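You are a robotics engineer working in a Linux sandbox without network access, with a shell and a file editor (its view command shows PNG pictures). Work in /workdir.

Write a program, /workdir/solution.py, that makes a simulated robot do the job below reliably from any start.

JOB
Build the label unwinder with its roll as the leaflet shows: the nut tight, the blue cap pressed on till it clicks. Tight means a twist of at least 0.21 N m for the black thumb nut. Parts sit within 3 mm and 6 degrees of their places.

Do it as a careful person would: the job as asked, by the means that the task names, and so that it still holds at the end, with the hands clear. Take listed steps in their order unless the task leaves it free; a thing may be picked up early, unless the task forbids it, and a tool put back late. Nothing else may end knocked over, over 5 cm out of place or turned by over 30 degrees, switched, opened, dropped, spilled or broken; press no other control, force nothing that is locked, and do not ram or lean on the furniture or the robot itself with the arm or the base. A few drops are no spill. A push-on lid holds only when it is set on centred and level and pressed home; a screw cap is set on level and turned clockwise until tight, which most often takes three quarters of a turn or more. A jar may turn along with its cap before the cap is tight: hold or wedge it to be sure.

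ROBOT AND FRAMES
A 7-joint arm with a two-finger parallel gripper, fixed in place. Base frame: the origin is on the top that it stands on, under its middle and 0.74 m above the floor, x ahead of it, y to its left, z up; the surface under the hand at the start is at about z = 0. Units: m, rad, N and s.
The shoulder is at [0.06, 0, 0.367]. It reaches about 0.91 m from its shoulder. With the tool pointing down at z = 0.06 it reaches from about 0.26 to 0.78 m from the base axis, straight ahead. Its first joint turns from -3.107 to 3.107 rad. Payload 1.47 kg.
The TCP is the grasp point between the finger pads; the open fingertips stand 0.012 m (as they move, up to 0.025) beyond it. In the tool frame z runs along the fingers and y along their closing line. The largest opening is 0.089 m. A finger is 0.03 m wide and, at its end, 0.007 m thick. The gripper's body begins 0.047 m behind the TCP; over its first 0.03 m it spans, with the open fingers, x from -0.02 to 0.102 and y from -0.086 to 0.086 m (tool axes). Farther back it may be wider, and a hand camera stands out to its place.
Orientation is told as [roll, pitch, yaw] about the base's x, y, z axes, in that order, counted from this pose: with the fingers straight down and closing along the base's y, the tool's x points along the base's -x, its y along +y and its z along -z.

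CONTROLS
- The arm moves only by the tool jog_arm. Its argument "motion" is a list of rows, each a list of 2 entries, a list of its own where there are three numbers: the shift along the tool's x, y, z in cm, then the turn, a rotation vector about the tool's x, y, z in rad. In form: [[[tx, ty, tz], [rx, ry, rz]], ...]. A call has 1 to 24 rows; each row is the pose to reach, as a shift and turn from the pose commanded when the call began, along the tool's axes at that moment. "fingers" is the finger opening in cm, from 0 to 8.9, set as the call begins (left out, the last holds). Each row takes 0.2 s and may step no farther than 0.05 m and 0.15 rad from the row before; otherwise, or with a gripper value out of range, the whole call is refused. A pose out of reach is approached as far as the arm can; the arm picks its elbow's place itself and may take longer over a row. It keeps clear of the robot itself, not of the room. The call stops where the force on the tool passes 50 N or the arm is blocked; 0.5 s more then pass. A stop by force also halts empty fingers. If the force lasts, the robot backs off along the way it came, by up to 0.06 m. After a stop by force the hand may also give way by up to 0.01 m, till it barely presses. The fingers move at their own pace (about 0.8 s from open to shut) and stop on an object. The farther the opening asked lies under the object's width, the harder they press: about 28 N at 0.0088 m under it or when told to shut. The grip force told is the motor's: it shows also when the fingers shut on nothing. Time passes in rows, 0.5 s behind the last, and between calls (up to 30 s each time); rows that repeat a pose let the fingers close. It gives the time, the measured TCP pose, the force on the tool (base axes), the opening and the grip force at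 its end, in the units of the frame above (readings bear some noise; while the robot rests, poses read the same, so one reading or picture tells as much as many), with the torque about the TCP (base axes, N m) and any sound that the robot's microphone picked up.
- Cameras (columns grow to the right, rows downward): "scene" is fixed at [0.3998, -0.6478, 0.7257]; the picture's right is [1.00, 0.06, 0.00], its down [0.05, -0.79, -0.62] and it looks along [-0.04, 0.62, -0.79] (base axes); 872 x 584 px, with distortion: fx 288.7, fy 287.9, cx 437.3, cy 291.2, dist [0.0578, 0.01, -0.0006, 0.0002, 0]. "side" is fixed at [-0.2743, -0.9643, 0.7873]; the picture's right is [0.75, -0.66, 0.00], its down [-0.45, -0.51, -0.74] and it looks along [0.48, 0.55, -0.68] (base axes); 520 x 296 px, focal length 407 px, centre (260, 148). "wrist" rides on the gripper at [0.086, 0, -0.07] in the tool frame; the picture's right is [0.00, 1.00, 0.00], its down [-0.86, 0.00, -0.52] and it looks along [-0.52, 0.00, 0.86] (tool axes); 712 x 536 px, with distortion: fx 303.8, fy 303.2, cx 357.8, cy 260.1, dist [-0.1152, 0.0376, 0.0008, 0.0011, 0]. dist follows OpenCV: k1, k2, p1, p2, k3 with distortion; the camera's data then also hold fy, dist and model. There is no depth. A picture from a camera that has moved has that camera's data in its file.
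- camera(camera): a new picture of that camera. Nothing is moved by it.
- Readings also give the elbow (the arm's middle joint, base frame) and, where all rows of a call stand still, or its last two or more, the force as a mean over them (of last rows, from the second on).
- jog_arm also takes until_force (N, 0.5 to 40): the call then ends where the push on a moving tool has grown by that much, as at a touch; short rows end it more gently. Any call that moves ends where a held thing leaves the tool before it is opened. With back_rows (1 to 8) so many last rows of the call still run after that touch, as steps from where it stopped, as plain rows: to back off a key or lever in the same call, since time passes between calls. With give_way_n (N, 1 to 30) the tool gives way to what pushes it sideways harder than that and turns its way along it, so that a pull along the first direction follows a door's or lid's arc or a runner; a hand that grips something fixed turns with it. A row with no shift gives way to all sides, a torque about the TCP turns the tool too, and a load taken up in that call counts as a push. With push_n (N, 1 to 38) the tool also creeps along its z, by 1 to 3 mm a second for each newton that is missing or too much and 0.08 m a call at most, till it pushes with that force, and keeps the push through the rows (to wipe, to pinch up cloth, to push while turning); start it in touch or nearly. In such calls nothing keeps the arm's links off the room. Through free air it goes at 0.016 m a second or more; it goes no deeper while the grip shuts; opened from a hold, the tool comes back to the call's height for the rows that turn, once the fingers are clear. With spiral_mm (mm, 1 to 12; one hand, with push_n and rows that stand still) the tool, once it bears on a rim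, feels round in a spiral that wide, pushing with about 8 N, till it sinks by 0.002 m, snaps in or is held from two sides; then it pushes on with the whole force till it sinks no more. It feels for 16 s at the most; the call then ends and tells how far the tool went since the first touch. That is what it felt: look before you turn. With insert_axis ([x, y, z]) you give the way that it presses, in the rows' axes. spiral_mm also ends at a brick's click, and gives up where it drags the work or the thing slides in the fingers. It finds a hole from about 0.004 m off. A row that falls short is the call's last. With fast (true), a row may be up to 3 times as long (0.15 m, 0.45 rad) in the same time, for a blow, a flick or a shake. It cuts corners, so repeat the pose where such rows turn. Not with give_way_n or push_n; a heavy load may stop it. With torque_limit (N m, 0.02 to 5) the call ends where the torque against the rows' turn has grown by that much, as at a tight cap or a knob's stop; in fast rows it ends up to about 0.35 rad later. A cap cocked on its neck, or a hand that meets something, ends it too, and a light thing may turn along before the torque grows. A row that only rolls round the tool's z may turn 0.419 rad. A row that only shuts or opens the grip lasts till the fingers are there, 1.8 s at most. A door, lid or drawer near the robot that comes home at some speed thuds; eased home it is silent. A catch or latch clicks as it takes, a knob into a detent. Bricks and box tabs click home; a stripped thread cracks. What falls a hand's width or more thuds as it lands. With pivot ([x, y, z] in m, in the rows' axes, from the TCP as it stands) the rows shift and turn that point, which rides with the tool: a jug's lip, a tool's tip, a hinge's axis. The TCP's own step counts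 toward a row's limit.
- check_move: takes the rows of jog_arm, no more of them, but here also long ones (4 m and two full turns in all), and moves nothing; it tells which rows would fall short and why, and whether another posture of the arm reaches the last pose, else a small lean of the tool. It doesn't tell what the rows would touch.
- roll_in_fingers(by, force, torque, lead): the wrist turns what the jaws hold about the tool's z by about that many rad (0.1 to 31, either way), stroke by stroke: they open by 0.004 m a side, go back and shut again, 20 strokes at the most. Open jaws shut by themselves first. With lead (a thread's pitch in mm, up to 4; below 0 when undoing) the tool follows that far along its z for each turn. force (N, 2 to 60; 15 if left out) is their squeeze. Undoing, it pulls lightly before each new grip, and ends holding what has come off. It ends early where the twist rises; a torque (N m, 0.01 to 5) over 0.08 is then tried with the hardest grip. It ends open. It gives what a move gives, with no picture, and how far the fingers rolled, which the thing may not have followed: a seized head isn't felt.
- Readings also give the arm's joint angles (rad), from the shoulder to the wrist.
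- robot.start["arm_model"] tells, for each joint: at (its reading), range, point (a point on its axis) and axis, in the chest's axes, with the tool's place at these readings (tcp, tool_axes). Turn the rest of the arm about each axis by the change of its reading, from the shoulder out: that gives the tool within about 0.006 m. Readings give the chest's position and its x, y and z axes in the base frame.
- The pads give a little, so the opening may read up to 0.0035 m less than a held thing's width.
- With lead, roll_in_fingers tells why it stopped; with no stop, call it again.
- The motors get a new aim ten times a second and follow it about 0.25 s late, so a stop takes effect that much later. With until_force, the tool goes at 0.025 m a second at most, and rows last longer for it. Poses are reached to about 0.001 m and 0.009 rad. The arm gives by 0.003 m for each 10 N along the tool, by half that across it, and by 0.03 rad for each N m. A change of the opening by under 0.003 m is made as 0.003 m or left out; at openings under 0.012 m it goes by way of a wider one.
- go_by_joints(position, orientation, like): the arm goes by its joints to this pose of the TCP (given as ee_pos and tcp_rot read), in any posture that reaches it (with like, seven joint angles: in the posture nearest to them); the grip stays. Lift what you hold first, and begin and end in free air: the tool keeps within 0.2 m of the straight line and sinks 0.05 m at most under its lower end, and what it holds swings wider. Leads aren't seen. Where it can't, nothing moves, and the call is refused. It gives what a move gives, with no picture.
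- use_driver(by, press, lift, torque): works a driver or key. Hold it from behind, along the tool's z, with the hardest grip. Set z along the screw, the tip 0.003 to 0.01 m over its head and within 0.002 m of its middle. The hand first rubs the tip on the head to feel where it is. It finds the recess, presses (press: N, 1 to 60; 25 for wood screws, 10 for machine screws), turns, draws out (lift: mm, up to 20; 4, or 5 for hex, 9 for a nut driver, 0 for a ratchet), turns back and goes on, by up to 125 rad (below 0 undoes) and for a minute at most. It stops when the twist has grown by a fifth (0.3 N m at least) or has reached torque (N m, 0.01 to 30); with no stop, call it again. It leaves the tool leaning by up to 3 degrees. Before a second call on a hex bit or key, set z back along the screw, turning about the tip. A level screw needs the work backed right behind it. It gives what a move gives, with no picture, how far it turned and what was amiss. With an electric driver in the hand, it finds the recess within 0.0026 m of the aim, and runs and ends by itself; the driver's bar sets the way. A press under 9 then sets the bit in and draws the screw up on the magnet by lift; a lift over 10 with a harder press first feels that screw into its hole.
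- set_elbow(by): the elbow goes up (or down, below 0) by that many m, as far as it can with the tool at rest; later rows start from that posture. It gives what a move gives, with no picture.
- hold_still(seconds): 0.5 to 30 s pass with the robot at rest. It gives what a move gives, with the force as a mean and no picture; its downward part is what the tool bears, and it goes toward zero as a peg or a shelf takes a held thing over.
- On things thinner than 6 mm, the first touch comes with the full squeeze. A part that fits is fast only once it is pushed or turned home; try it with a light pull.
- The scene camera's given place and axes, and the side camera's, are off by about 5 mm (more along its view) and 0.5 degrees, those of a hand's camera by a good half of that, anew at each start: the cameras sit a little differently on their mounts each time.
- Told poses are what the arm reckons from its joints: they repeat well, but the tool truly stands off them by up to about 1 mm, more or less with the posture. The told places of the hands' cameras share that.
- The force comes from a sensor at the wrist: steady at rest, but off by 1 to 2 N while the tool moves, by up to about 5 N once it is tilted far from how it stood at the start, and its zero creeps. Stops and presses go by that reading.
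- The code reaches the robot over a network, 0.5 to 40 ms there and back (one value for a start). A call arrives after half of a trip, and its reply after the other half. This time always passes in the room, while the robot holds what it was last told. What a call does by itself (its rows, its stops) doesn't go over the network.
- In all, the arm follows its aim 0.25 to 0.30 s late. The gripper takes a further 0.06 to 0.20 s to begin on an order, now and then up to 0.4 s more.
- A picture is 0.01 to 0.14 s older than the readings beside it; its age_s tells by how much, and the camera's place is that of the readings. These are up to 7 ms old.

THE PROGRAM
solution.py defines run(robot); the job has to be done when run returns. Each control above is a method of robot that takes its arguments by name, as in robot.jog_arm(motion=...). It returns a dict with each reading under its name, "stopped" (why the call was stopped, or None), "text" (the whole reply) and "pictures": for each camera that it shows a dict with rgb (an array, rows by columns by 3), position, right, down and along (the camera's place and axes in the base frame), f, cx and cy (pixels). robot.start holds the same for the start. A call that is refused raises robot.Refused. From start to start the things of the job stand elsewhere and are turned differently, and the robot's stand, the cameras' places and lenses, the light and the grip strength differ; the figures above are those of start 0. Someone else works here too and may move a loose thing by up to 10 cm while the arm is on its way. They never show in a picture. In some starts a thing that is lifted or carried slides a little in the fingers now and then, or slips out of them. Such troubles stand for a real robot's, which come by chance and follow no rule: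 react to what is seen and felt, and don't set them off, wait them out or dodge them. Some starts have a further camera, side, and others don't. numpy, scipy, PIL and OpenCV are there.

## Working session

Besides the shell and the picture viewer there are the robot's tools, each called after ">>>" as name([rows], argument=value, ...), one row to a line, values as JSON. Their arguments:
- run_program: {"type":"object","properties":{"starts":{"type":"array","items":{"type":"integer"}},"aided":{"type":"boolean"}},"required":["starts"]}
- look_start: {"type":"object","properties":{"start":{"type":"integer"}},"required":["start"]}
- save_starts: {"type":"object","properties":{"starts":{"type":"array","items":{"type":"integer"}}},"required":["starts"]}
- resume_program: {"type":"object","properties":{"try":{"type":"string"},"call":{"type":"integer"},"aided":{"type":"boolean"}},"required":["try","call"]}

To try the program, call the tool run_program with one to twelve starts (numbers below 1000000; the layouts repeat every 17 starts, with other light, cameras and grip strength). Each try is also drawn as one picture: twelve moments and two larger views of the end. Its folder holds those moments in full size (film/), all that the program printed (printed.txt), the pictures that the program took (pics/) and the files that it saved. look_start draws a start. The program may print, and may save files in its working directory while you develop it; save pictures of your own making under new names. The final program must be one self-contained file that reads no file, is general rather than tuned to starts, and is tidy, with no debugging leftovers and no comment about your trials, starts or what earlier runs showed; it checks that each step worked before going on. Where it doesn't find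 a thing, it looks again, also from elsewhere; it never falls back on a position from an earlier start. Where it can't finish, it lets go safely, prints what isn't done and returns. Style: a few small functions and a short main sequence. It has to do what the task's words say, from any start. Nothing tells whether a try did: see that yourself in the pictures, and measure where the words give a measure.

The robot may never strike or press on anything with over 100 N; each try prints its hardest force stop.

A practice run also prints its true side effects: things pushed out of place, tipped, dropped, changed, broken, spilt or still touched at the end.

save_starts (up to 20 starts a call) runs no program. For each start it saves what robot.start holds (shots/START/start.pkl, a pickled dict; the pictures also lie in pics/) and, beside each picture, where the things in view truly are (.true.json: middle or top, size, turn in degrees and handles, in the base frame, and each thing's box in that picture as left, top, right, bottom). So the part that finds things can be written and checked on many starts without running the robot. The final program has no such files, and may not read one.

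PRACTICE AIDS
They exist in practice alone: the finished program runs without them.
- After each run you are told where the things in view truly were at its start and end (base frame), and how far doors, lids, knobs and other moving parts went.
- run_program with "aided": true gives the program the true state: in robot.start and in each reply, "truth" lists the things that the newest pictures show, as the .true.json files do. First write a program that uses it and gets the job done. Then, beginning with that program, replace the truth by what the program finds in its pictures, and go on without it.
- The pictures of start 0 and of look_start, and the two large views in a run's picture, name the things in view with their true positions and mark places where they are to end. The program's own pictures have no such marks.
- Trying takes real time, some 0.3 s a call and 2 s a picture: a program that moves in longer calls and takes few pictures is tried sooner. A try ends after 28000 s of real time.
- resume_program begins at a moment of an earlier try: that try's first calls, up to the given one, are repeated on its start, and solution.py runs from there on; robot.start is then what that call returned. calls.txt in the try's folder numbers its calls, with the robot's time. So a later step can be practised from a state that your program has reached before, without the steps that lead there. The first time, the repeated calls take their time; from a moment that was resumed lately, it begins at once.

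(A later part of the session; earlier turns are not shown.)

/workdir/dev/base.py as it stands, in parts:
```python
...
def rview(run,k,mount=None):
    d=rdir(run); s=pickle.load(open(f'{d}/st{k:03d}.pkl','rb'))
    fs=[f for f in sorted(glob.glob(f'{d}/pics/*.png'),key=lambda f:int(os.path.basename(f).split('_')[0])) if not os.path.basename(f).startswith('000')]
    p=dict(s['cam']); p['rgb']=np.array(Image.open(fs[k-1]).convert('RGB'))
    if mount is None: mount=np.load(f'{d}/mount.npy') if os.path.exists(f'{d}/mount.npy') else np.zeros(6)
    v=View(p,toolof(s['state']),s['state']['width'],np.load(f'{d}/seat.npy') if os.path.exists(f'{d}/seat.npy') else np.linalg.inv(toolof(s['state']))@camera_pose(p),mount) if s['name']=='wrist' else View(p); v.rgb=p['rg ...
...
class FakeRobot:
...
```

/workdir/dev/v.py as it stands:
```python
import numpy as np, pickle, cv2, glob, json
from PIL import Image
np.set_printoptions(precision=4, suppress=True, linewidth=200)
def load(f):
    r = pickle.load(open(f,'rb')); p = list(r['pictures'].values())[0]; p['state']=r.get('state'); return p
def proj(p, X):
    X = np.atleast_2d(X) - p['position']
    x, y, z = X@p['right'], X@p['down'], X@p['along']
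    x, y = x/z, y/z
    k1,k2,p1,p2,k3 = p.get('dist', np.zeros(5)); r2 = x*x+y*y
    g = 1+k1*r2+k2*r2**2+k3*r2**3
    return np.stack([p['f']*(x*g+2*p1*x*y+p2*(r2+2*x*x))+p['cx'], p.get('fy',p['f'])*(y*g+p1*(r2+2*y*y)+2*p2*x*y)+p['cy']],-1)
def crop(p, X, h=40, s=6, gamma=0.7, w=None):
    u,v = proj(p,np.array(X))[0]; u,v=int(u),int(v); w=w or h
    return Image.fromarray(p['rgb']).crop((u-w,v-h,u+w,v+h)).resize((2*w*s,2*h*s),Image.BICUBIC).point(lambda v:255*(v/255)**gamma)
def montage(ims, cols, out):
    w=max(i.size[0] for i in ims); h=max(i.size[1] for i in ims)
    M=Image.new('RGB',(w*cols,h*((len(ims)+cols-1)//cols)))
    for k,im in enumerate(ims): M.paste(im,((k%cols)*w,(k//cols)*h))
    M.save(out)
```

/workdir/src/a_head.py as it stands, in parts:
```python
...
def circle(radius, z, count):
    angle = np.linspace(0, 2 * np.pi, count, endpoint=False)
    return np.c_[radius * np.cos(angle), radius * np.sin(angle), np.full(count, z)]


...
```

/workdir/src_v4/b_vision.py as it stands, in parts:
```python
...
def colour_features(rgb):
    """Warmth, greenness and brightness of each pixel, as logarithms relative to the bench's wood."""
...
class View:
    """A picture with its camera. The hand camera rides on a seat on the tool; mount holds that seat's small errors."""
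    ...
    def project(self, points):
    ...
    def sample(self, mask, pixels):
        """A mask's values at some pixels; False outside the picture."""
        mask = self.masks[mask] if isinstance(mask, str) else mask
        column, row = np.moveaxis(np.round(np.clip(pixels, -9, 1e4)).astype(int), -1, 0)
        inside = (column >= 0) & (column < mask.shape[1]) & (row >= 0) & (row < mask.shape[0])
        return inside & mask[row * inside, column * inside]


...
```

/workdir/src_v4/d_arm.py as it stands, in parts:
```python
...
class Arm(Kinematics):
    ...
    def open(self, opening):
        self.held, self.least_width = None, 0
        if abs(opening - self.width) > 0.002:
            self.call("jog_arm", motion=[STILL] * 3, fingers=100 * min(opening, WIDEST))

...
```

View /tmp/a.png

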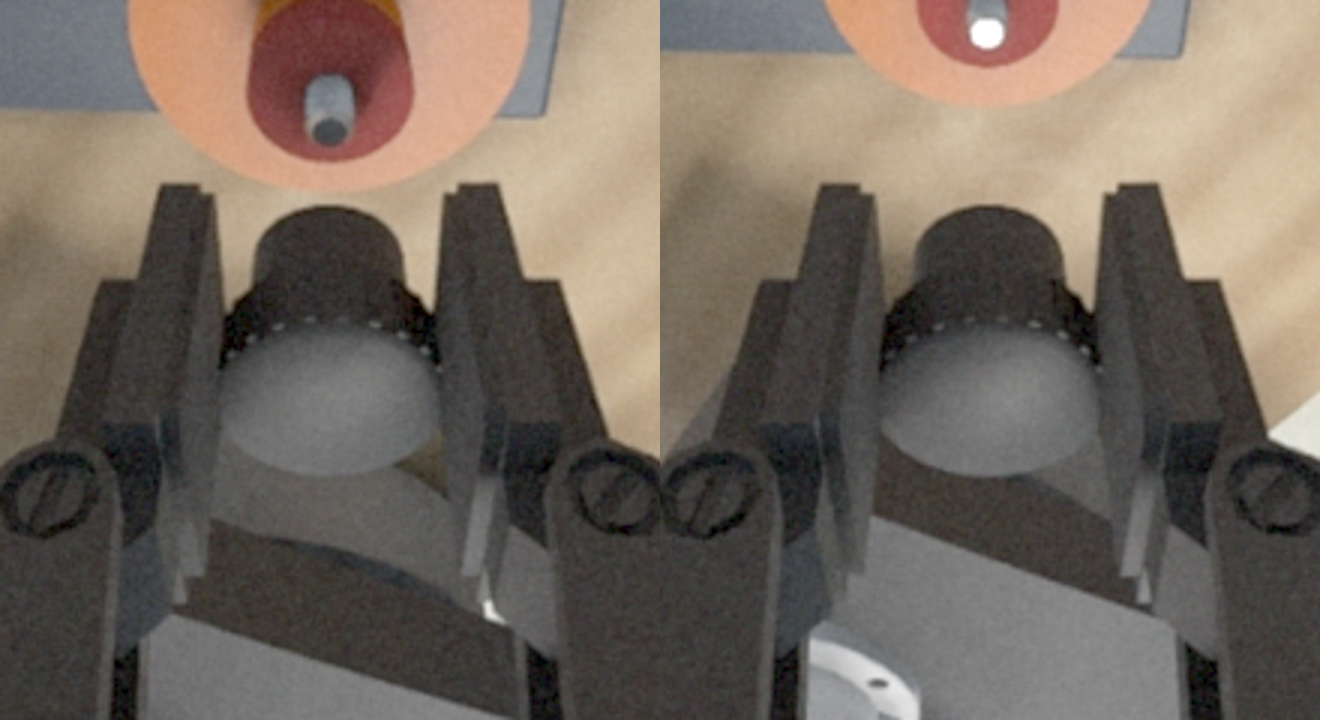

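>>> run_program(starts=[63,64,65,66,67,68,70,71,72,73,74,75])

```text
start 63: the program ran to its end; ended at 475 s after 198 calls; force stops 0; side effects: none; picture: runs/026_start63/film.png
truly, at the start (base frame, m): unwinder base middle [0.26, 0.3, 0.055], turned -90.0 degrees; green bush middle [0.137, 0.277, 0.006], turned -61.0 degrees; grey platter middle [0.253, 0.508, 0.014], turned 169.0 degrees; narrow label roll middle [0.123, 0.35, 0.02], turned -148.0 degrees; orange flange middle [0.417, 0.216, 0.013], turned -113.0 degrees; red brake ring middle [0.427, 0.096, 0.005], turned 172.0 degrees; guide spool middle [0.325, 0.144, 0.026], turned 41.0 degrees; black thumb nut middle [0.228, 0.148, 0.015], turned -148.0 degrees; blue end cap middle [0.424, 0.376, 0.009], turned -149.0 degrees; green bottle middle [0.27, 0.64, 0.044], turned 35.0 degrees; pink bottle middle [0.2, 0.64, 0.044], turned -40.0 degrees; orange bottle middle [0.27, 0.71, 0.044], turned 10.0 degrees; purple bottle middle [0.34, 0.71, 0.044], turned 85.0 degrees; green bottle middle [0.2, 0.71, 0.044], turned -65.0 degrees; unwinder leaflet middle [0.595, 0.345, 0.133], turned -89.0 degrees
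truly, at the end (base frame, m): unwinder base middle [0.26, 0.3, 0.055], turned -90.0 degrees; green bush middle [0.259, 0.335, 0.02], turned -147.0 degrees; grey platter middle [0.259, 0.335, 0.04], turned 64.0 degrees; narrow label roll middle [0.259, 0.335, 0.05], turned 140.0 degrees; orange flange middle [0.259, 0.335, 0.075], turned -170.0 degrees; red brake ring middle [0.26, 0.335, 0.093], turned -159.0 degrees; guide spool middle [0.26, 0.225, 0.048], turned 10.0 degrees; black thumb nut middle [0.26, 0.335, 0.112], turned 175.0 degrees; blue end cap middle [0.26, 0.225, 0.084], turned 128.0 degrees; unwinder leaflet middle [0.595, 0.345, 0.133], turned -89.0 degrees
The nut bears a twist of 0.33 N m.
The cap has clicked.
The unwinder is built.

start 64: the program ran to its end; ended at 491 s after 210 calls; force stops 0; side effects: none; picture: runs/026_start64/film.png
truly, at the start (base frame, m): unwinder base middle [0.489, 0.102, 0.055], turned -134.0 degrees; green bush middle [0.351, 0.116, 0.006], turned 19.0 degrees; grey platter middle [0.706, 0.158, 0.014], turned 75.0 degrees; narrow label roll middle [0.237, 0.18, 0.02], turned -77.0 degrees; orange flange middle [0.592, -0.004, 0.013], turned 176.0 degrees; red brake ring middle [0.256, 0.021, 0.005], turned 153.0 degrees; guide spool middle [0.443, 0.207, 0.026], turned 124.0 degrees; black thumb nut middle [0.407, -0.113, 0.015], turned -165.0 degrees; blue end cap middle [0.356, 0.011, 0.009], turned 138.0 degrees
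truly, at the end (base frame, m): unwinder base middle [0.489, 0.102, 0.055], turned -133.0 degrees; green bush middle [0.513, 0.128, 0.02], turned -3.0 degrees; grey platter middle [0.513, 0.127, 0.04], turned 23.0 degrees; narrow label roll middle [0.513, 0.128, 0.05], turned -158.0 degrees; orange flange middle [0.513, 0.127, 0.075], turned 106.0 degrees; red brake ring middle [0.513, 0.127, 0.093], turned 96.0 degrees; guide spool middle [0.438, 0.047, 0.048], turned -17.0 degrees; black thumb nut middle [0.513, 0.127, 0.112], turned 157.0 degrees; blue end cap middle [0.438, 0.047, 0.084], turned 110.0 degrees; unwinder leaflet middle [0.696, -0.152, 0.133], turned -137.0 degrees
The nut bears a twist of 0.34 N m.
The cap has clicked.
The unwinder is built.

start 65: the program ran to its end; ended at 467 s after 195 calls; force stops 0; side effects: none; picture: runs/026_start65/film.png
truly, at the start (base frame, m): unwinder base middle [0.4, 0.24, 0.055], turned 180.0 degrees; green bush middle [0.513, 0.046, 0.006], turned -39.0 degrees; grey platter middle [0.599, 0.179, 0.014], turned 130.0 degrees; narrow label roll middle [0.209, 0.277, 0.02], turned 160.0 degrees; orange flange middle [0.442, 0.404, 0.013], turned -49.0 degrees; red brake ring middle [0.428, 0.128, 0.005], turned 69.0 degrees; guide spool middle [0.352, 0.365, 0.026], turned -68.0 degrees; black thumb nut middle [0.389, 0.071, 0.015], turned -51.0 degrees; blue end cap middle [0.327, 0.081, 0.009], turned 52.0 degrees; unwinder leaflet middle [0.408, -0.099, 0.133], turned 175.0 degrees
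truly, at the end (base frame, m): unwinder base middle [0.4, 0.24, 0.055], turned 180.0 degrees; green bush middle [0.435, 0.24, 0.02], turned -52.0 degrees; grey platter middle [0.435, 0.24, 0.04], turned -172.0 degrees; narrow label roll middle [0.435, 0.24, 0.05], turned -178.0 degrees; orange flange middle [0.435, 0.239, 0.075], turned -12.0 degrees; red brake ring middle [0.435, 0.24, 0.093], turned 116.0 degrees; guide spool middle [0.325, 0.24, 0.048], turned -25.0 degrees; black thumb nut middle [0.435, 0.24, 0.112], turned -50.0 degrees; blue end cap middle [0.325, 0.24, 0.084], turned 95.0 degrees; unwinder leaflet middle [0.408, -0.099, 0.133], turned 175.0 degrees
The nut bears a twist of 0.31 N m.
The cap has clicked.
The unwinder is built.

start 66: the program ran to its end; ended at 515 s after 224 calls; force stops 0; side effects: none; picture: runs/026_start66/film.png
truly, at the start (base frame, m): unwinder base middle [0.153, 0.422, 0.055], turned 73.0 degrees; green bush middle [0.184, 0.588, 0.006], turned 180.0 degrees; grey platter middle [0.374, 0.599, 0.014], turned 62.0 degrees; narrow label roll middle [0.276, 0.15, 0.02], turned -75.0 degrees; orange flange middle [0.297, 0.454, 0.013], turned -88.0 degrees; red brake ring middle [0.433, 0.242, 0.005], turned -160.0 degrees; guide spool middle [0.369, 0.378, 0.026], turned -95.0 degrees; black thumb nut middle [0.198, 0.101, 0.015], turned 73.0 degrees; blue end cap middle [0.408, 0.309, 0.009], turned -109.0 degrees; unwinder leaflet middle [0.59, 0.362, 0.133], turned -85.0 degrees
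truly, at the end (base frame, m): unwinder base middle [0.153, 0.422, 0.055], turned 73.0 degrees; green bush middle [0.144, 0.388, 0.02], turned -89.0 degrees; grey platter middle [0.143, 0.389, 0.04], turned 164.0 degrees; narrow label roll middle [0.144, 0.388, 0.05], turned 54.0 degrees; orange flange middle [0.143, 0.388, 0.075], turned 14.0 degrees; red brake ring middle [0.143, 0.389, 0.093], turned -167.0 degrees; guide spool middle [0.175, 0.494, 0.048], turned 17.0 degrees; black thumb nut middle [0.143, 0.389, 0.112], turned 166.0 degrees; blue end cap middle [0.175, 0.494, 0.084], turned -24.0 degrees; pink bottle middle [0.2, 0.74, 0.044], turned -40.0 degrees; green bottle middle [0.27, 0.74, 0.044], turned 35.0 degrees; green bottle middle [0.2, 0.81, 0.044], turned -65.0 degrees; orange bottle middle [0.27, 0.81, 0.044], turned 10.0 degrees; purple bottle middle [0.34, 0.81, 0.044], turned 85.0 degrees
The nut bears a twist of 0.32 N m.
The cap has clicked.
The unwinder is built.

start 67: the program ran to its end; ended at 569 s after 248 calls; force stops 0; side effects: none; picture: runs/026_start67/film.png
truly, at the start (base frame, m): unwinder base middle [0.187, -0.487, 0.055], turned -38.0 degrees; green bush middle [0.178, -0.262, 0.006], turned -120.0 degrees; grey platter middle [0.419, -0.252, 0.014], turned -73.0 degrees; narrow label roll middle [0.185, -0.697, 0.02], turned -116.0 degrees; orange flange middle [0.372, -0.38, 0.013], turned 15.0 degrees; red brake ring middle [0.424, -0.489, 0.005], turned 9.0 degrees; guide spool middle [0.218, -0.774, 0.026], turned 154.0 degrees; black thumb nut middle [0.353, -0.5, 0.015], turned -28.0 degrees; blue end cap middle [0.352, -0.648, 0.009], turned -151.0 degrees; pink bottle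 middle [0.2, -0.16, 0.044], turned -40.0 degrees; green bottle middle [0.27, -0.16, 0.044], turned 35.0 degrees; green bottle middle [0.2, -0.09, 0.044], turned -65.0 degrees; orange bottle middle [0.27, -0.09, 0.044], turned 10.0 degrees; purple bottle middle [0.34, -0.09, 0.044], turned 85.0 degrees
truly, at the end (base frame, m): unwinder base middle [0.187, -0.487, 0.055], turned -39.0 degrees; green bush middle [0.159, -0.465, 0.02], turned -172.0 degrees; grey platter middle [0.16, -0.465, 0.04], turned -138.0 degrees; narrow label roll middle [0.16, -0.465, 0.05], turned -166.0 degrees; orange flange middle [0.16, -0.465, 0.075], turned -68.0 degrees; red brake ring middle [0.159, -0.465, 0.093], turned -26.0 degrees; guide spool middle [0.245, -0.534, 0.048], turned -146.0 degrees; black thumb nut middle [0.159, -0.465, 0.112], turned -151.0 degrees; blue end cap middle [0.245, -0.534, 0.084], turned -122.0 degrees; unwinder leaflet middle [0.604, -0.464, 0.133], turned -89.0 degrees
Trouble with the green bush: the fingers hold nothing.
The nut bears a twist of 0.34 N m.
The cap has clicked.
The unwinder is built.

start 68: the program ran to its end; ended at 509 s after 217 calls; force stops 0; side effects: none; picture: runs/026_start68/film.png
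truly, at the start (base frame, m): unwinder base middle [0.26, -0.45, 0.055], turned -90.0 degrees; green bush middle [0.429, -0.527, 0.006], turned -171.0 degrees; grey platter middle [0.256, -0.212, 0.014], turned 70.0 degrees; narrow label roll middle [0.354, -0.608, 0.02], turned -87.0 degrees; orange flange middle [0.094, -0.392, 0.013], turned -77.0 degrees; red brake ring middle [0.448, -0.693, 0.005], turned 156.0 degrees; guide spool middle [0.158, -0.675, 0.026], turned -83.0 degrees; black thumb nut middle [0.402, -0.366, 0.015], turned 85.0 degrees; blue end cap middle [0.404, -0.421, 0.009], turned 110.0 degrees; pink bottle middle [0.2, -0.11, 0.044], turned -40.0 degrees; green bottle middle [0.27, -0.11, 0.044], turned 35.0 degrees; green bottle middle [0.2, -0.04, 0.044], turned -65.0 degrees; orange bottle middle [0.27, -0.04, 0.044], turned 10.0 degrees; purple bottle middle [0.34, -0.04, 0.044], turned 85.0 degrees
truly, at the end (base frame, m): unwinder base middle [0.26, -0.45, 0.055], turned -90.0 degrees; green bush middle [0.261, -0.415, 0.02], turned -31.0 degrees; grey platter middle [0.26, -0.415, 0.04], turned 111.0 degrees; narrow label roll middle [0.26, -0.415, 0.05], turned -36.0 degrees; orange flange middle [0.26, -0.415, 0.075], turned -4.0 degrees; red brake ring middle [0.26, -0.415, 0.093], turned 84.0 degrees; guide spool middle [0.261, -0.525, 0.048], turned -2.0 degrees; black thumb nut middle [0.26, -0.415, 0.112], turned 138.0 degrees; blue end cap middle [0.26, -0.525, 0.084], turned 177.0 degrees; unwinder leaflet middle [0.582, -0.374, 0.133], turned -88.0 degrees
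Trouble with the green bush: it is not on its seat.
The nut bears a twist of 0.31 N m.
The cap has clicked.
The unwinder is built.

start 70: the program ran to its end; ended at 488 s after 205 calls; force stops 0; side effects: none; picture: runs/026_start70/film.png
truly, at the start (base frame, m): unwinder base middle [0.482, 0.081, 0.055], turned 35.0 degrees; green bush middle [0.583, 0.27, 0.006], turned 126.0 degrees; grey platter middle [0.682, 0.157, 0.014], turned -119.0 degrees; narrow label roll middle [0.328, -0.02, 0.02], turned 45.0 degrees; orange flange middle [0.547, -0.061, 0.013], turned 131.0 degrees; red brake ring middle [0.299, 0.221, 0.005], turned 10.0 degrees; guide spool middle [0.376, -0.093, 0.026], turned -97.0 degrees; black thumb nut middle [0.415, -0.179, 0.015], turned -167.0 degrees; blue end cap middle [0.353, 0.132, 0.009], turned 178.0 degrees
truly, at the end (base frame, m): unwinder base middle [0.482, 0.081, 0.055], turned 35.0 degrees; green bush middle [0.453, 0.061, 0.02], turned 61.0 degrees; grey platter middle [0.453, 0.061, 0.04], turned -176.0 degrees; narrow label roll middle [0.453, 0.062, 0.05], turned 7.0 degrees; orange flange middle [0.453, 0.061, 0.075], turned -25.0 degrees; red brake ring middle [0.453, 0.061, 0.093], turned -85.0 degrees; guide spool middle [0.543, 0.124, 0.048], turned -134.0 degrees; black thumb nut middle [0.453, 0.061, 0.112], turned -166.0 degrees; blue end cap middle [0.543, 0.124, 0.084], turned 100.0 degrees; unwinder leaflet middle [0.701, -0.134, 0.133], turned -135.0 degrees; green bottle middle [0.714, 0.332, 0.044], turned -10.0 degrees; pink bottle middle [0.665, 0.382, 0.044], turned -85.0 degrees; orange bottle middle [0.764, 0.382, 0.044], turned -35.0 degrees; purple bottle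 middle [0.813, 0.332, 0.044], turned 40.0 degrees; green bottle middle [0.714, 0.431, 0.044], turned -110.0 degrees
The nut bears a twist of 0.36 N m.
The cap has clicked.
The unwinder is built.

start 71: the program ran to its end; ended at 537 s after 241 calls; force stops 0; side effects: none; picture: runs/026_start71/film.png
truly, at the start (base frame, m): unwinder base middle [0.4, 0.14, 0.055], turned 180.0 degrees; green bush middle [0.58, 0.19, 0.006], turned 44.0 degrees; grey platter middle [0.588, 0.044, 0.014], turned 9.0 degrees; narrow label roll middle [0.163, 0.102, 0.02], turned -6.0 degrees; orange flange middle [0.433, 0.297, 0.013], turned 13.0 degrees; red brake ring middle [0.254, 0.096, 0.005], turned -88.0 degrees; guide spool middle [0.281, 0.303, 0.026], turned -11.0 degrees; black thumb nut middle [0.239, -0.031, 0.015], turned -66.0 degrees; blue end cap middle [0.326, 0.243, 0.009], turned -175.0 degrees
truly, at the end (base frame, m): unwinder base middle [0.4, 0.14, 0.055], turned 180.0 degrees; green bush middle [0.435, 0.14, 0.02], turned 110.0 degrees; grey platter middle [0.435, 0.14, 0.04], turned 94.0 degrees; narrow label roll middle [0.436, 0.14, 0.05], turned 38.0 degrees; orange flange middle [0.435, 0.14, 0.075], turned 63.0 degrees; red brake ring middle [0.435, 0.14, 0.093], turned -60.0 degrees; guide spool middle [0.326, 0.14, 0.048], turned 13.0 degrees; black thumb nut middle [0.435, 0.14, 0.112], turned -35.0 degrees; blue end cap middle [0.325, 0.14, 0.084], turned -171.0 degrees; unwinder leaflet middle [0.391, -0.197, 0.133], turned -180.0 degrees
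The nut bears a twist of 0.37 N m.
The cap has clicked.
The unwinder is built.

start 72: the program ran to its end; ended at 78 s after 55 calls; force stops 0; side effects: none; picture: runs/026_start72/film.png
truly, at the start (base frame, m): unwinder base middle [0.267, -0.254, 0.055], turned -94.0 degrees; green bush middle [0.243, -0.072, 0.006], turned -93.0 degrees; grey platter middle [0.387, -0.059, 0.014], turned -25.0 degrees; narrow label roll middle [0.483, -0.466, 0.02], turned 89.0 degrees; orange flange middle [0.408, -0.242, 0.013], turned -122.0 degrees; red brake ring middle [0.11, -0.449, 0.005], turned 37.0 degrees; guide spool middle [0.283, -0.498, 0.026], turned -68.0 degrees; black thumb nut middle [0.097, -0.245, 0.015], turned 165.0 degrees; blue end cap middle [0.157, -0.281, 0.009], turned 113.0 degrees
truly, at the end (base frame, m): unwinder base middle [0.267, -0.254, 0.055], turned -94.0 degrees; green bush middle [0.243, -0.072, 0.006], turned -93.0 degrees; grey platter middle [0.387, -0.059, 0.014], turned -25.0 degrees; narrow label roll middle [0.483, -0.466, 0.02], turned 89.0 degrees; orange flange middle [0.408, -0.242, 0.013], turned -122.0 degrees; red brake ring middle [0.11, -0.449, 0.005], turned 37.0 degrees; guide spool middle [0.283, -0.498, 0.026], turned -68.0 degrees; black thumb nut middle [0.097, -0.245, 0.015], turned 165.0 degrees; blue end cap middle [0.157, -0.281, 0.009], turned 113.0 degrees; unwinder leaflet middle [0.6, -0.204, 0.133], turned -87.0 degrees
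Stopped: the unwinder base cannot be measured. Not done: green bush, grey platter, label roll, orange flange, red brake ring, black thumb nut, guide spool, blue end cap

start 73: the program ran to its end; ended at 500 s after 217 calls; force stops 0; side effects: none; picture: runs/026_start73/film.png
truly, at the start (base frame, m): unwinder base middle [0.281, -0.386, 0.055], turned 92.0 degrees; green bush middle [0.255, -0.186, 0.006], turned -84.0 degrees; grey platter middle [0.404, -0.186, 0.014], turned -115.0 degrees; narrow label roll middle [0.41, -0.533, 0.02], turned -167.0 degrees; orange flange middle [0.415, -0.406, 0.013], turned -175.0 degrees; red brake ring middle [0.219, -0.236, 0.005], turned 22.0 degrees; guide spool middle [0.279, -0.58, 0.026], turned -117.0 degrees; black thumb nut middle [0.394, -0.314, 0.015], turned -179.0 degrees; blue end cap middle [0.212, -0.744, 0.009], turned 88.0 degrees; pink bottle middle [0.2, -0.06, 0.044], turned -40.0 degrees
truly, at the end (base frame, m): unwinder base middle [0.281, -0.386, 0.055], turned 92.0 degrees; green bush middle [0.281, -0.421, 0.02], turned -58.0 degrees; grey platter middle [0.281, -0.421, 0.04], turned -45.0 degrees; narrow label roll middle [0.281, -0.421, 0.05], turned -53.0 degrees; orange flange middle [0.281, -0.421, 0.075], turned -120.0 degrees; red brake ring middle [0.281, -0.421, 0.093], turned 99.0 degrees; guide spool middle [0.279, -0.311, 0.048], turned -50.0 degrees; black thumb nut middle [0.282, -0.421, 0.112], turned -145.0 degrees; blue end cap middle [0.278, -0.311, 0.084], turned 109.0 degrees; green bottle middle [0.27, -0.06, 0.044], turned 35.0 degrees; pink bottle middle [0.2, -0.06, 0.044], turned -40.0 degrees; unwinder leaflet middle [0.593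, -0.392, 0.133], turned -89.0 degrees; orange bottle middle [0.27, 0.01, 0.044], turned 10.0 degrees; purple bottle middle [0.34, 0.01, 0.044], turned 85.0 degrees; green bottle middle [0.2, 0.01, 0.044], turned -65.0 degrees
The nut bears a twist of 0.32 N m.
The cap has clicked.
The unwinder is built.

start 74: the program ran to its end; ended at 488 s after 201 calls; force stops 0; side effects: none; picture: runs/026_start74/film.png
truly, at the start (base frame, m): unwinder base middle [0.188, -0.379, 0.055], turned 166.0 degrees; green bush middle [0.464, -0.388, 0.006], turned -171.0 degrees; grey platter middle [0.395, -0.151, 0.014], turned -66.0 degrees; narrow label roll middle [0.334, -0.528, 0.02], turned -146.0 degrees; orange flange middle [0.384, -0.333, 0.013], turned -84.0 degrees; red brake ring middle [0.453, -0.52, 0.005], turned -3.0 degrees; guide spool middle [0.364, -0.411, 0.026], turned 179.0 degrees; black thumb nut middle [0.233, -0.674, 0.015], turned -2.0 degrees; blue end cap middle [0.008, -0.651, 0.009], turned 166.0 degrees; green bottle middle [0.27, -0.06, 0.044], turned 35.0 degrees; unwinder leaflet middle [0.605, -0.42, 0.133], turned -89.0 degrees; pink bottle middle [0.2, -0.06, 0.044], turned -40.0 degrees
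truly, at the end (base frame, m): unwinder base middle [0.188, -0.378, 0.055], turned 166.0 degrees; green bush middle [0.222, -0.387, 0.02], turned -81.0 degrees; grey platter middle [0.222, -0.387, 0.04], turned -139.0 degrees; narrow label roll middle [0.222, -0.387, 0.05], turned 176.0 degrees; orange flange middle [0.222, -0.387, 0.075], turned -139.0 degrees; red brake ring middle [0.222, -0.386, 0.093], turned 62.0 degrees; guide spool middle [0.115, -0.361, 0.048], turned 134.0 degrees; black thumb nut middle [0.222, -0.387, 0.112], turned -44.0 degrees; blue end cap middle [0.115, -0.361, 0.084], turned 159.0 degrees; pink bottle middle [0.2, -0.06, 0.044], turned -40.0 degrees; green bottle middle [0.27, -0.06, 0.044], turned 35.0 degrees
The nut bears a twist of 0.30 N m.
The cap has clicked.
The unwinder is built.

start 75: the program ran to its end; ended at 510 s after 217 calls; force stops 0; side effects: none; picture: runs/026_start75/film.png
truly, at the start (base frame, m): unwinder base middle [0.41, 0.2, 0.055], turned 137.0 degrees; green bush middle [0.542, 0.111, 0.006], turned 7.0 degrees; grey platter middle [0.557, 0.298, 0.014], turned -161.0 degrees; narrow label roll middle [0.302, -0.004, 0.02], turned 97.0 degrees; orange flange middle [0.668, 0.215, 0.013], turned -27.0 degrees; red brake ring middle [0.456, -0.044, 0.005], turned 113.0 degrees; guide spool middle [0.531, 0.0, 0.026], turned 159.0 degrees; black thumb nut middle [0.476, -0.133, 0.015], turned 62.0 degrees; blue end cap middle [0.567, 0.062, 0.009], turned -51.0 degrees; pink bottle middle [0.665, 0.382, 0.044], turned -85.0 degrees; green bottle middle [0.714, 0.332, 0.044], turned -10.0 degrees
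truly, at the end (base frame, m): unwinder base middle [0.411, 0.199, 0.055], turned 137.0 degrees; green bush middle [0.436, 0.176, 0.02], turned 70.0 degrees; grey platter middle [0.437, 0.176, 0.04], turned -110.0 degrees; narrow label roll middle [0.437, 0.176, 0.05], turned 140.0 degrees; orange flange middle [0.437, 0.175, 0.075], turned -10.0 degrees; red brake ring middle [0.436, 0.175, 0.093], turned 136.0 degrees; guide spool middle [0.356, 0.251, 0.048], turned -160.0 degrees; black thumb nut middle [0.436, 0.175, 0.112], turned 51.0 degrees; blue end cap middle [0.356, 0.251, 0.084], turned -22.0 degrees; pink bottle middle [0.665, 0.382, 0.044], turned -85.0 degrees
Trouble with the red brake ring: the fingers hold nothing.
The nut bears a twist of 0.32 N m.
The cap has clicked.
The unwinder is built.
```

```bash
cd /workdir && ./lg 026_start72 | grep -v "go_by\| pic " | cut -c1-150; cat > /tmp/c.py <<'E'
exec(open('dev/base.py').read())
o=Image.new('RGB',(1424,1072))
for i,k in enumerate((1,3,5,7)):
    v=rview('026_start72',k); o.paste(Image.fromarray(v.rgb),(712*(i%2),536*(i//2)))
o.save('/tmp/a.png')
E
python3 /tmp/c.py; n=$(awk '/^  #/{n=substr($1,2)} /not on its seat/{print n}' runs/026_start68/log.txt);  W=170 ./lg 026_start68 $((n-12)) $((n+12)) | grep -v "spot_" | awk '/^ fit/{c++; split($0,a,"q="); if(c>2 && a[2]+0<0.5)next} /#/{c=0} {print}'
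```

```text
 spot_plate 0.12 [ 385. -341. 0.] yaw 100.0 
 spot_plate 0.56 [ 517. -950. 0.] yaw 4.0 
 spot_plate 0.60 [ 776. -691. 0.] yaw 88.0 
 fit plate [ 766.7 -688. 0. ] yaw 90.8 d=[-9.3 3. 0. ] q=0.13 
 fit base [ 766.9 -687.7 0. ] yaw 90.8 d=[0.3 0.3 0. ] q=0.08 
 fit base [ 766.6 -687.4 0. ] yaw -89.2 d=[-0.1 0.6 0. ] q=0.09 
 spot_plate 0.33 [ 773.7 -657. 0. ] yaw 92.0 
 fit plate [ 779. -652.8 0. ] yaw 91.3 d=[5.3 4.2 0. ] q=0.15 
 fit base [ 779.3 -652.9 0. ] yaw 91.3 d=[ 0.3 -0.1 0. ] q=0.08 
 fit base [ 778.8 -652.9 0. ] yaw -88.7 d=[-0.2 -0.1 0. ] q=0.11 
 spot_plate 0.34 [ 774. -900.8 0. ] yaw 92.0 
 fit plate [ 772.3 -899. 0. ] yaw 95.7 d=[-1.7 1.8 0. ] q=0.14 
 fit base [ 772.6 -898.9 0. ] yaw 95.7 d=[0.3 0.1 0. ] q=0.13 
 fit base [ 771.9 -899.1 0. ] yaw -84.3 d=[-0.4 -0.1 0. ] q=0.13 
 mount [0. 0. 0.] [0. 0. 0.]
Stopped: the unwinder base cannot be measured. Not done: green bush,grey platter,label roll,orange flange,red brake ring,black thumb nut,guide spool,b
 #54 {m: 3,fingers: 5.0} t=76.3 p=[0.5491,-0.4433,0.2] r=[0.0,0.0,-2.08] F=[0.1,0.1,0.2] w=0.05 g=0.0 
 #55 {m: 4} t=77.8 p=[0.5484,-0.4431,0.3] r=[0.0,0.002,-2.08] F=[-0.1,0.1,0.4] w=0.05 g=0.0 
 #24 {m: 7} t=37.3 p=[0.4277,-0.5266,0.1999] r=[-0.001,0.002,0.382] F=[0.2,0.1,-0.3] w=0.0231 g=24.3 
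 #25 go_by {} t=41.1 p=[0.2591,-0.4146,0.2006] r=[-0.002,0.004,2.92] F=[0.2,0.1,0.0] w=0.0231 g=24.4 
 #26 {m: 1} t=41.9 p=[0.2601,-0.4148,0.1795] r=[-0.002,0.004,2.92] F=[0.3,0.3,0.1] w=0.0231 g=24.0 
 #27 {m: 5,until_force: 8} t=43.5 p=[0.2597,-0.4143,0.1592] r=[-0.002,0.004,2.92] F=[0.3,0.1,0.0] w=0.0231 g=24.5 
 #28 pic 10 wrist
 fit green bush [ 260.4 -414.4 132.2] tilt 0.1 yaw 145.5 d=[ 0.4 -0.1 0.3] q=0.98 
 fit base [ 259.7 -450.6 0. ] yaw -90.1 d=[-0. -0.8 0. ] q=0.65 
 #29 {m: 1} t=44.4 p=[0.2595,-0.4158,0.1496] r=[-0.002,0.004,2.92] F=[0.0,0.6,0.0] w=0.0231 g=24.0 
 #30 {m: 13,until_force: 6} t=47.5 p=[0.2594,-0.4152,0.1304] r=[-0.002,0.004,2.92] F=[0.4,0.2,-0.1] w=0.0231 g=24.2 
 #31 {m: 21,until_force: 6} t=49.5 p=[0.2589,-0.4156,0.1158] r=[-0.002,0.004,2.92] F=[0.3,0.4,1.0] w=0.0231 g=24.4 stopped in row 7: the force on the tool changed by as m
 #32 {m: 20,until_force: 9} t=50.7 p=[0.2589,-0.4157,0.1158] r=[-0.002,0.004,2.92] F=[0.4,0.5,0.6] w=0.0231 g=24.4 stopped in row 3: the force on the tool changed by as m
 #33 {m: 3,push_n: 5,spiral_mm: 2} t=60.9 p=[0.2605,-0.4151,0.0631] r=[0.009,0.0,2.92] F=[0.4,-0.1,0.0] w=0.0231 g=24.5 stopped in row 3: it sank and bears again,or is he
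 #34 {m: 3,fingers: 4.1099} t=62.4 p=[0.2604,-0.415,0.0631] r=[0.009,0.0,2.92] F=[0.1,0.4,0.2] w=0.0416 g=0.0 
 #35 {m: 6} t=64.2 p=[0.2606,-0.4149,0.2004] r=[0.011,0.002,2.92] F=[-0.1,0.3,0.0] w=0.0416 g=0.1 
 #36 pic 11 wrist
 fit green bush [ 259.6 -415.6 12.8] yaw -90.1 d=[-0.2 0. -1.2] q=0.63 
 fit green bush [ 259.2 -415.5 18.9] yaw -90.1 d=[-0.5 0.1 -0.1] q=0.66 
 fit green bush [ 259.9 -415.6 21.7] yaw -90.1 d=[ 0.1 -0. -2.3] q=0.66 
 fit green bush [ 260.5 -415.8 24.6] yaw -90.1 d=[ 0.8 -0.2 -4.4] q=0.67 
 fit green bush [ 261.3 -415.9 28.2] yaw -90.1 d=[ 1.6 -0.3 -5.8] q=0.60 
 find_on_post green bush 10.6 
Trouble with the green bush: it is not on its seat.
 #37 {m: 3,fingers: 5.96} t=66.0 p=[0.2604,-0.4145,0.2001] r=[0.009,0.0,2.92] F=[-0.1,0.2,-0.1] w=0.0595 g=0.0 
 #38 {m: 3,fingers: 8.9} t=67.5 p=[0.2604,-0.4145,0.2001] r=[0.009,0.0,2.92] F=[-0.1,0.3,0.0] w=0.0886 g=0.0 
 #39 go_by {} t=69.4 p=[0.2988,-0.3681,0.2002] r=[0.003,-0.002,-2.26] F=[0.1,0.2,0.3] w=0.0886 g=0.0 
 #40 pic 12 wrist
 #41 go_by {} t=72.3 p=[0.2867,-0.4686,0.2004] r=[0.0,0.0,2.016] F=[0.0,0.2,0.3] w=0.0886 g=0.1 
 #42 pic 13 wrist
 #43 go_by {} t=75.2 p=[0.2007,-0.4158,0.2002] r=[-0.005,0.0,0.023] F=[0.5,0.1,-0.1] w=0.0886 g=0.0 
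 #44 pic 14 wrist
 fit green bush [ 260.2 -415.1 14.3] yaw -90.1 d=[0.5 0.5 0.3] q=0.84 
 find_on_post green bush 0.3 
 #45 go_by {} t=78.5 p=[0.2571,-0.2101,0.1995] r=[-0.002,0.002,2.33] F=[-0.1,0.3,-0.2] w=0.0886 g=0.1 
 #46 {m: 3,fingers: 4.1999} t=80.3 p=[0.2572,-0.2103,0.2004] r=[-0.002,0.002,2.328] F=[0.1,0.3,-0.1] w=0.0416 g=0.0 
 #47 pic 15 wrist
 fit grey platter [ 256.2 -212.3 0. ] yaw 0.1 d=[-1.4 -2.2 0. ] q=1.00 
 fit grey platter [ 256.2 -212.3 0. ] yaw 0.1 d=[-1.4 -2.2 0. ] q=1.00 
 fit grey platter [ 256.2 -212.3 0. ] yaw 0.0 d=[-0.4 -1.2 0. ] q=1.00 
 fit grey platter [ 256.2 -212.3 0. ] yaw 0.0 d=[-0.4 -1.2 0. ] q=1.00 
 #48 {m: 4} t=81.8 p=[0.2566,-0.2124,0.125] r=[-0.002,0.0,2.328] F=[-0.1,0.3,0.1] w=0.0416 g=0.1 
```

View /tmp/a.png

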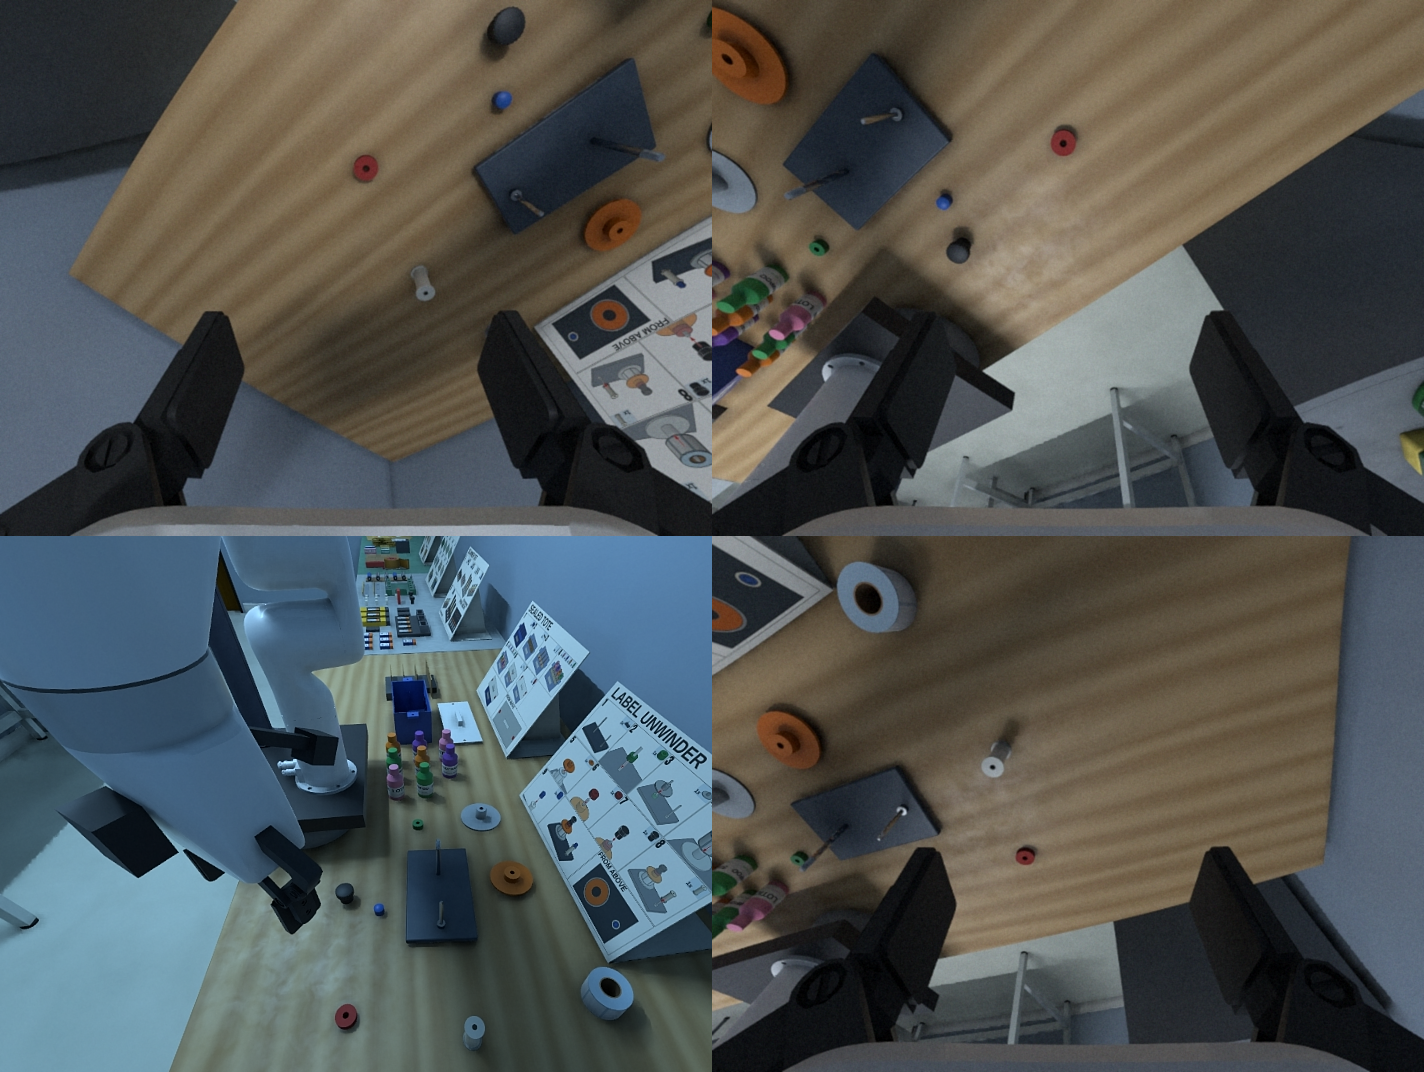

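>>> save_starts(starts=[72,200,201,202,203,204,205,206,207,208,209,210,211,212,213,214,215,216,217,218])

```text
shots/72: start.pkl, pics/000_scene.true.json, pics/000_wrist.true.json, pics/000_side.true.json
shots/200: start.pkl, pics/000_scene.true.json, pics/000_wrist.true.json, pics/000_side.true.json
shots/201: start.pkl, pics/000_scene.true.json, pics/000_wrist.true.json, pics/000_side.true.json
shots/202: start.pkl, pics/000_scene.true.json, pics/000_wrist.true.json, pics/000_side.true.json
shots/203: start.pkl, pics/000_scene.true.json, pics/000_wrist.true.json, pics/000_side.true.json
shots/204: start.pkl, pics/000_scene.true.json, pics/000_wrist.true.json, pics/000_side.true.json
shots/205: start.pkl, pics/000_scene.true.json, pics/000_wrist.true.json, pics/000_side.true.json
shots/206: start.pkl, pics/000_scene.true.json, pics/000_wrist.true.json, pics/000_side.true.json
shots/207: start.pkl, pics/000_scene.true.json, pics/000_wrist.true.json, pics/000_side.true.json
shots/208: start.pkl, pics/000_scene.true.json, pics/000_wrist.true.json, pics/000_side.true.json
shots/209: start.pkl, pics/000_scene.true.json, pics/000_wrist.true.json, pics/000_side.true.json
shots/210: start.pkl, pics/000_scene.true.json, pics/000_wrist.true.json, pics/000_side.true.json
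shots/211: start.pkl, pics/000_scene.true.json, pics/000_wrist.true.json, pics/000_side.true.json
shots/212: start.pkl, pics/000_scene.true.json, pics/000_wrist.true.json, pics/000_side.true.json
shots/213: start.pkl, pics/000_scene.true.json, pics/000_wrist.true.json, pics/000_side.true.json
shots/214: start.pkl, pics/000_scene.true.json, pics/000_wrist.true.json, pics/000_side.true.json
shots/215: start.pkl, pics/000_scene.true.json, pics/000_wrist.true.json, pics/000_side.true.json
shots/216: start.pkl, pics/000_scene.true.json, pics/000_wrist.true.json, pics/000_side.true.json
shots/217: start.pkl, pics/000_scene.true.json, pics/000_wrist.true.json, pics/000_side.true.json
shots/218: start.pkl, pics/000_scene.true.json, pics/000_wrist.true.json, pics/000_side.true.json
```

>>> save_starts(starts=[219,220,221,222,223,224,225,226,227,228,229,230,231,232,233,234,235,236,237,238])

```text
shots/219: start.pkl, pics/000_scene.true.json, pics/000_wrist.true.json, pics/000_side.true.json
shots/220: start.pkl, pics/000_scene.true.json, pics/000_wrist.true.json, pics/000_side.true.json
shots/221: start.pkl, pics/000_scene.true.json, pics/000_wrist.true.json, pics/000_side.true.json
shots/222: start.pkl, pics/000_scene.true.json, pics/000_wrist.true.json, pics/000_side.true.json
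shots/223: start.pkl, pics/000_scene.true.json, pics/000_wrist.true.json, pics/000_side.true.json
shots/224: start.pkl, pics/000_scene.true.json, pics/000_wrist.true.json, pics/000_side.true.json
shots/225: start.pkl, pics/000_scene.true.json, pics/000_wrist.true.json, pics/000_side.true.json
shots/226: start.pkl, pics/000_scene.true.json, pics/000_wrist.true.json, pics/000_side.true.json
shots/227: start.pkl, pics/000_scene.true.json, pics/000_wrist.true.json, pics/000_side.true.json
shots/228: start.pkl, pics/000_scene.true.json, pics/000_wrist.true.json, pics/000_side.true.json
shots/229: start.pkl, pics/000_scene.true.json, pics/000_wrist.true.json, pics/000_side.true.json
shots/230: start.pkl, pics/000_scene.true.json, pics/000_wrist.true.json, pics/000_side.true.json
shots/231: start.pkl, pics/000_scene.true.json, pics/000_wrist.true.json, pics/000_side.true.json
shots/232: start.pkl, pics/000_scene.true.json, pics/000_wrist.true.json, pics/000_side.true.json
shots/233: start.pkl, pics/000_scene.true.json, pics/000_wrist.true.json, pics/000_side.true.json
shots/234: start.pkl, pics/000_scene.true.json, pics/000_wrist.true.json, pics/000_side.true.json
shots/235: start.pkl, pics/000_scene.true.json, pics/000_wrist.true.json, pics/000_side.true.json
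shots/236: start.pkl, pics/000_scene.true.json, pics/000_wrist.true.json, pics/000_side.true.json
shots/237: start.pkl, pics/000_scene.true.json, pics/000_wrist.true.json, pics/000_side.true.json
shots/238: start.pkl, pics/000_scene.true.json, pics/000_wrist.true.json, pics/000_side.true.json
```

>>> save_starts(starts=[239,240,241,242,243,244,245,246,247,248,249,250,251,252,253,254,255,256,257,258])

```text
shots/239: start.pkl, pics/000_scene.true.json, pics/000_wrist.true.json, pics/000_side.true.json
shots/240: start.pkl, pics/000_scene.true.json, pics/000_wrist.true.json, pics/000_side.true.json
shots/241: start.pkl, pics/000_scene.true.json, pics/000_wrist.true.json, pics/000_side.true.json
shots/242: start.pkl, pics/000_scene.true.json, pics/000_wrist.true.json, pics/000_side.true.json
shots/243: start.pkl, pics/000_scene.true.json, pics/000_wrist.true.json, pics/000_side.true.json
shots/244: start.pkl, pics/000_scene.true.json, pics/000_wrist.true.json, pics/000_side.true.json
shots/245: start.pkl, pics/000_scene.true.json, pics/000_wrist.true.json, pics/000_side.true.json
shots/246: start.pkl, pics/000_scene.true.json, pics/000_wrist.true.json, pics/000_side.true.json
shots/247: start.pkl, pics/000_scene.true.json, pics/000_wrist.true.json, pics/000_side.true.json
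shots/248: start.pkl, pics/000_scene.true.json, pics/000_wrist.true.json, pics/000_side.true.json
shots/249: start.pkl, pics/000_scene.true.json, pics/000_wrist.true.json, pics/000_side.true.json
shots/250: start.pkl, pics/000_scene.true.json, pics/000_wrist.true.json, pics/000_side.true.json
shots/251: start.pkl, pics/000_scene.true.json, pics/000_wrist.true.json, pics/000_side.true.json
shots/252: start.pkl, pics/000_scene.true.json, pics/000_wrist.true.json, pics/000_side.true.json
shots/253: start.pkl, pics/000_scene.true.json, pics/000_wrist.true.json, pics/000_side.true.json
shots/254: start.pkl, pics/000_scene.true.json, pics/000_wrist.true.json, pics/000_side.true.json
shots/255: start.pkl, pics/000_scene.true.json, pics/000_wrist.true.json, pics/000_side.true.json
shots/256: start.pkl, pics/000_scene.true.json, pics/000_wrist.true.json, pics/000_side.true.json
shots/257: start.pkl, pics/000_scene.true.json, pics/000_wrist.true.json, pics/000_side.true.json
shots/258: start.pkl, pics/000_scene.true.json, pics/000_wrist.true.json, pics/000_side.true.json
```

```bash
cd /workdir && head -c 500 shots/72/pics/000_scene.true.json; echo; cat > dev/cast.py <<'E'
exec(open('dev/base.py').read())
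import json
np.set_printoptions(precision=2,suppress=True,linewidth=200)
def truth(n):
    T={}
    for f in glob.glob(f'shots/{n}/pics/*.true.json'):
        j=json.load(open(f)); j=j if isinstance(j,list) else [v for v in j.values() if isinstance(v,list)][0]
        T.update({t['name']:t for t in j})
    return T
def feats(rgb):
    log=np.log(cv2.GaussianBlur(rgb.astype(np.float32),(0,0),0.8)+4); red,blue=log[...,0]-log[...,1],log[...,2]-log[...,1]
    return np.dstack([red-blue,-red-blue,log.mean(2)])
STARTS=sorted(int(os.path.basename(d)) for d in glob.glob('shots/*'))
def truewood(n,cam):
    s=FakeRobot(n).start; p=s['pictures'][cam]; v=View(p); c=np.array(truth(n)['unwinder base']['centre'])
    pts=np.vstack([circle(r,0,60) for r in np.arange(0.13,0.24,0.01)])+[c[0],c[1],0]; pts=pts[(pts[:,0]>0.12)]
    px=v.project(pts); ok=v.sample('picture',px); px=np.round(px[ok]).astype(int); F=feats(p['rgb'])
    f=F[px[:,1],px[:,0]]
    if len(f)<60: return None,p,F
    top=f[(f[:,0]>np.percentile(f[:,0],70)-0.2)&(f[:,0]<np.percentile(f[:,0],70)+0.2)]
    return np.median(top,0),p,F
if __name__=='__main__':
  for cam in ('scene','wrist'):
    rows=[]
    for n in STARTS:
        w,p,F=truewood(n,cam)
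        if w is None: continue
        used=F[0,0]-colour_features(p['rgb'])[:,0,0]; rows.append(np.r_[n,w,used-w])
    R=np.array(rows); print(cam,len(R)); print(np.percentile(R[:,1:],[0,2,10,50,90,98,100],axis=0))
    print(R[np.abs(R[:,4:6]).max(1)>0.08])
E
python3 dev/cast.py
```

```text
{"time_s": 0.0, "things": [{"name": "unwinder base", "centre": [0.267, -0.254, 0.055], "size": [0.2, 0.12, 0.11], "yaw": -94.0, "tilt": 0, "foot_top_z": [0.0, 0.11], "box": [405, 303, 478, 408]}, {"name": "green bush", "centre": [0.243, -0.072, 0.006], "size": [0.024, 0.024, 0.012], "yaw": -93.0, "tilt": 0, "foot_top_z": [0.0, 0.012], "box": [412, 283, 423, 294]}, {"name": "grey platter", "centre": [0.387, -0.059, 0.014], "size": [0.09, 0.09, 0.028], "yaw": -25.0, "tilt": 0, "foot_top_z": [0.0, 
scene 97
[[-0.03  0.08  4.09 -0.04 -0.03 -0.34]
 [ 0.23  0.09  4.17 -0.03 -0.01 -0.06]
 [ 0.32  0.1   4.23 -0.02 -0.   -0.02]
 [ 0.45  0.15  4.52 -0.01 -0.    0.05]
 [ 0.55  0.19  4.73  0.03  0.02  0.17]
 [ 0.62  0.22  4.84  0.05  0.02  0.28]
 [ 0.66  0.26  4.87  0.8   0.03  0.34]]
[[72.   -0.03  0.23  4.45  0.8  -0.03 -0.34]]
wrist 97
[[ 0.28  0.06  3.94 -0.05 -0.02 -0.22]
 [ 0.31  0.1   4.06 -0.04 -0.01 -0.2 ]
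 [ 0.37  0.11  4.26 -0.03 -0.01 -0.09]
 [ 0.44  0.15  4.49 -0.   -0.    0.04]
 [ 0.54  0.19  4.78  0.01  0.01  0.28]
 [ 0.59  0.2   4.93  0.06  0.03  0.34]
 [ 0.65  0.2   4.93  0.07  0.04  0.37]]
[]
```

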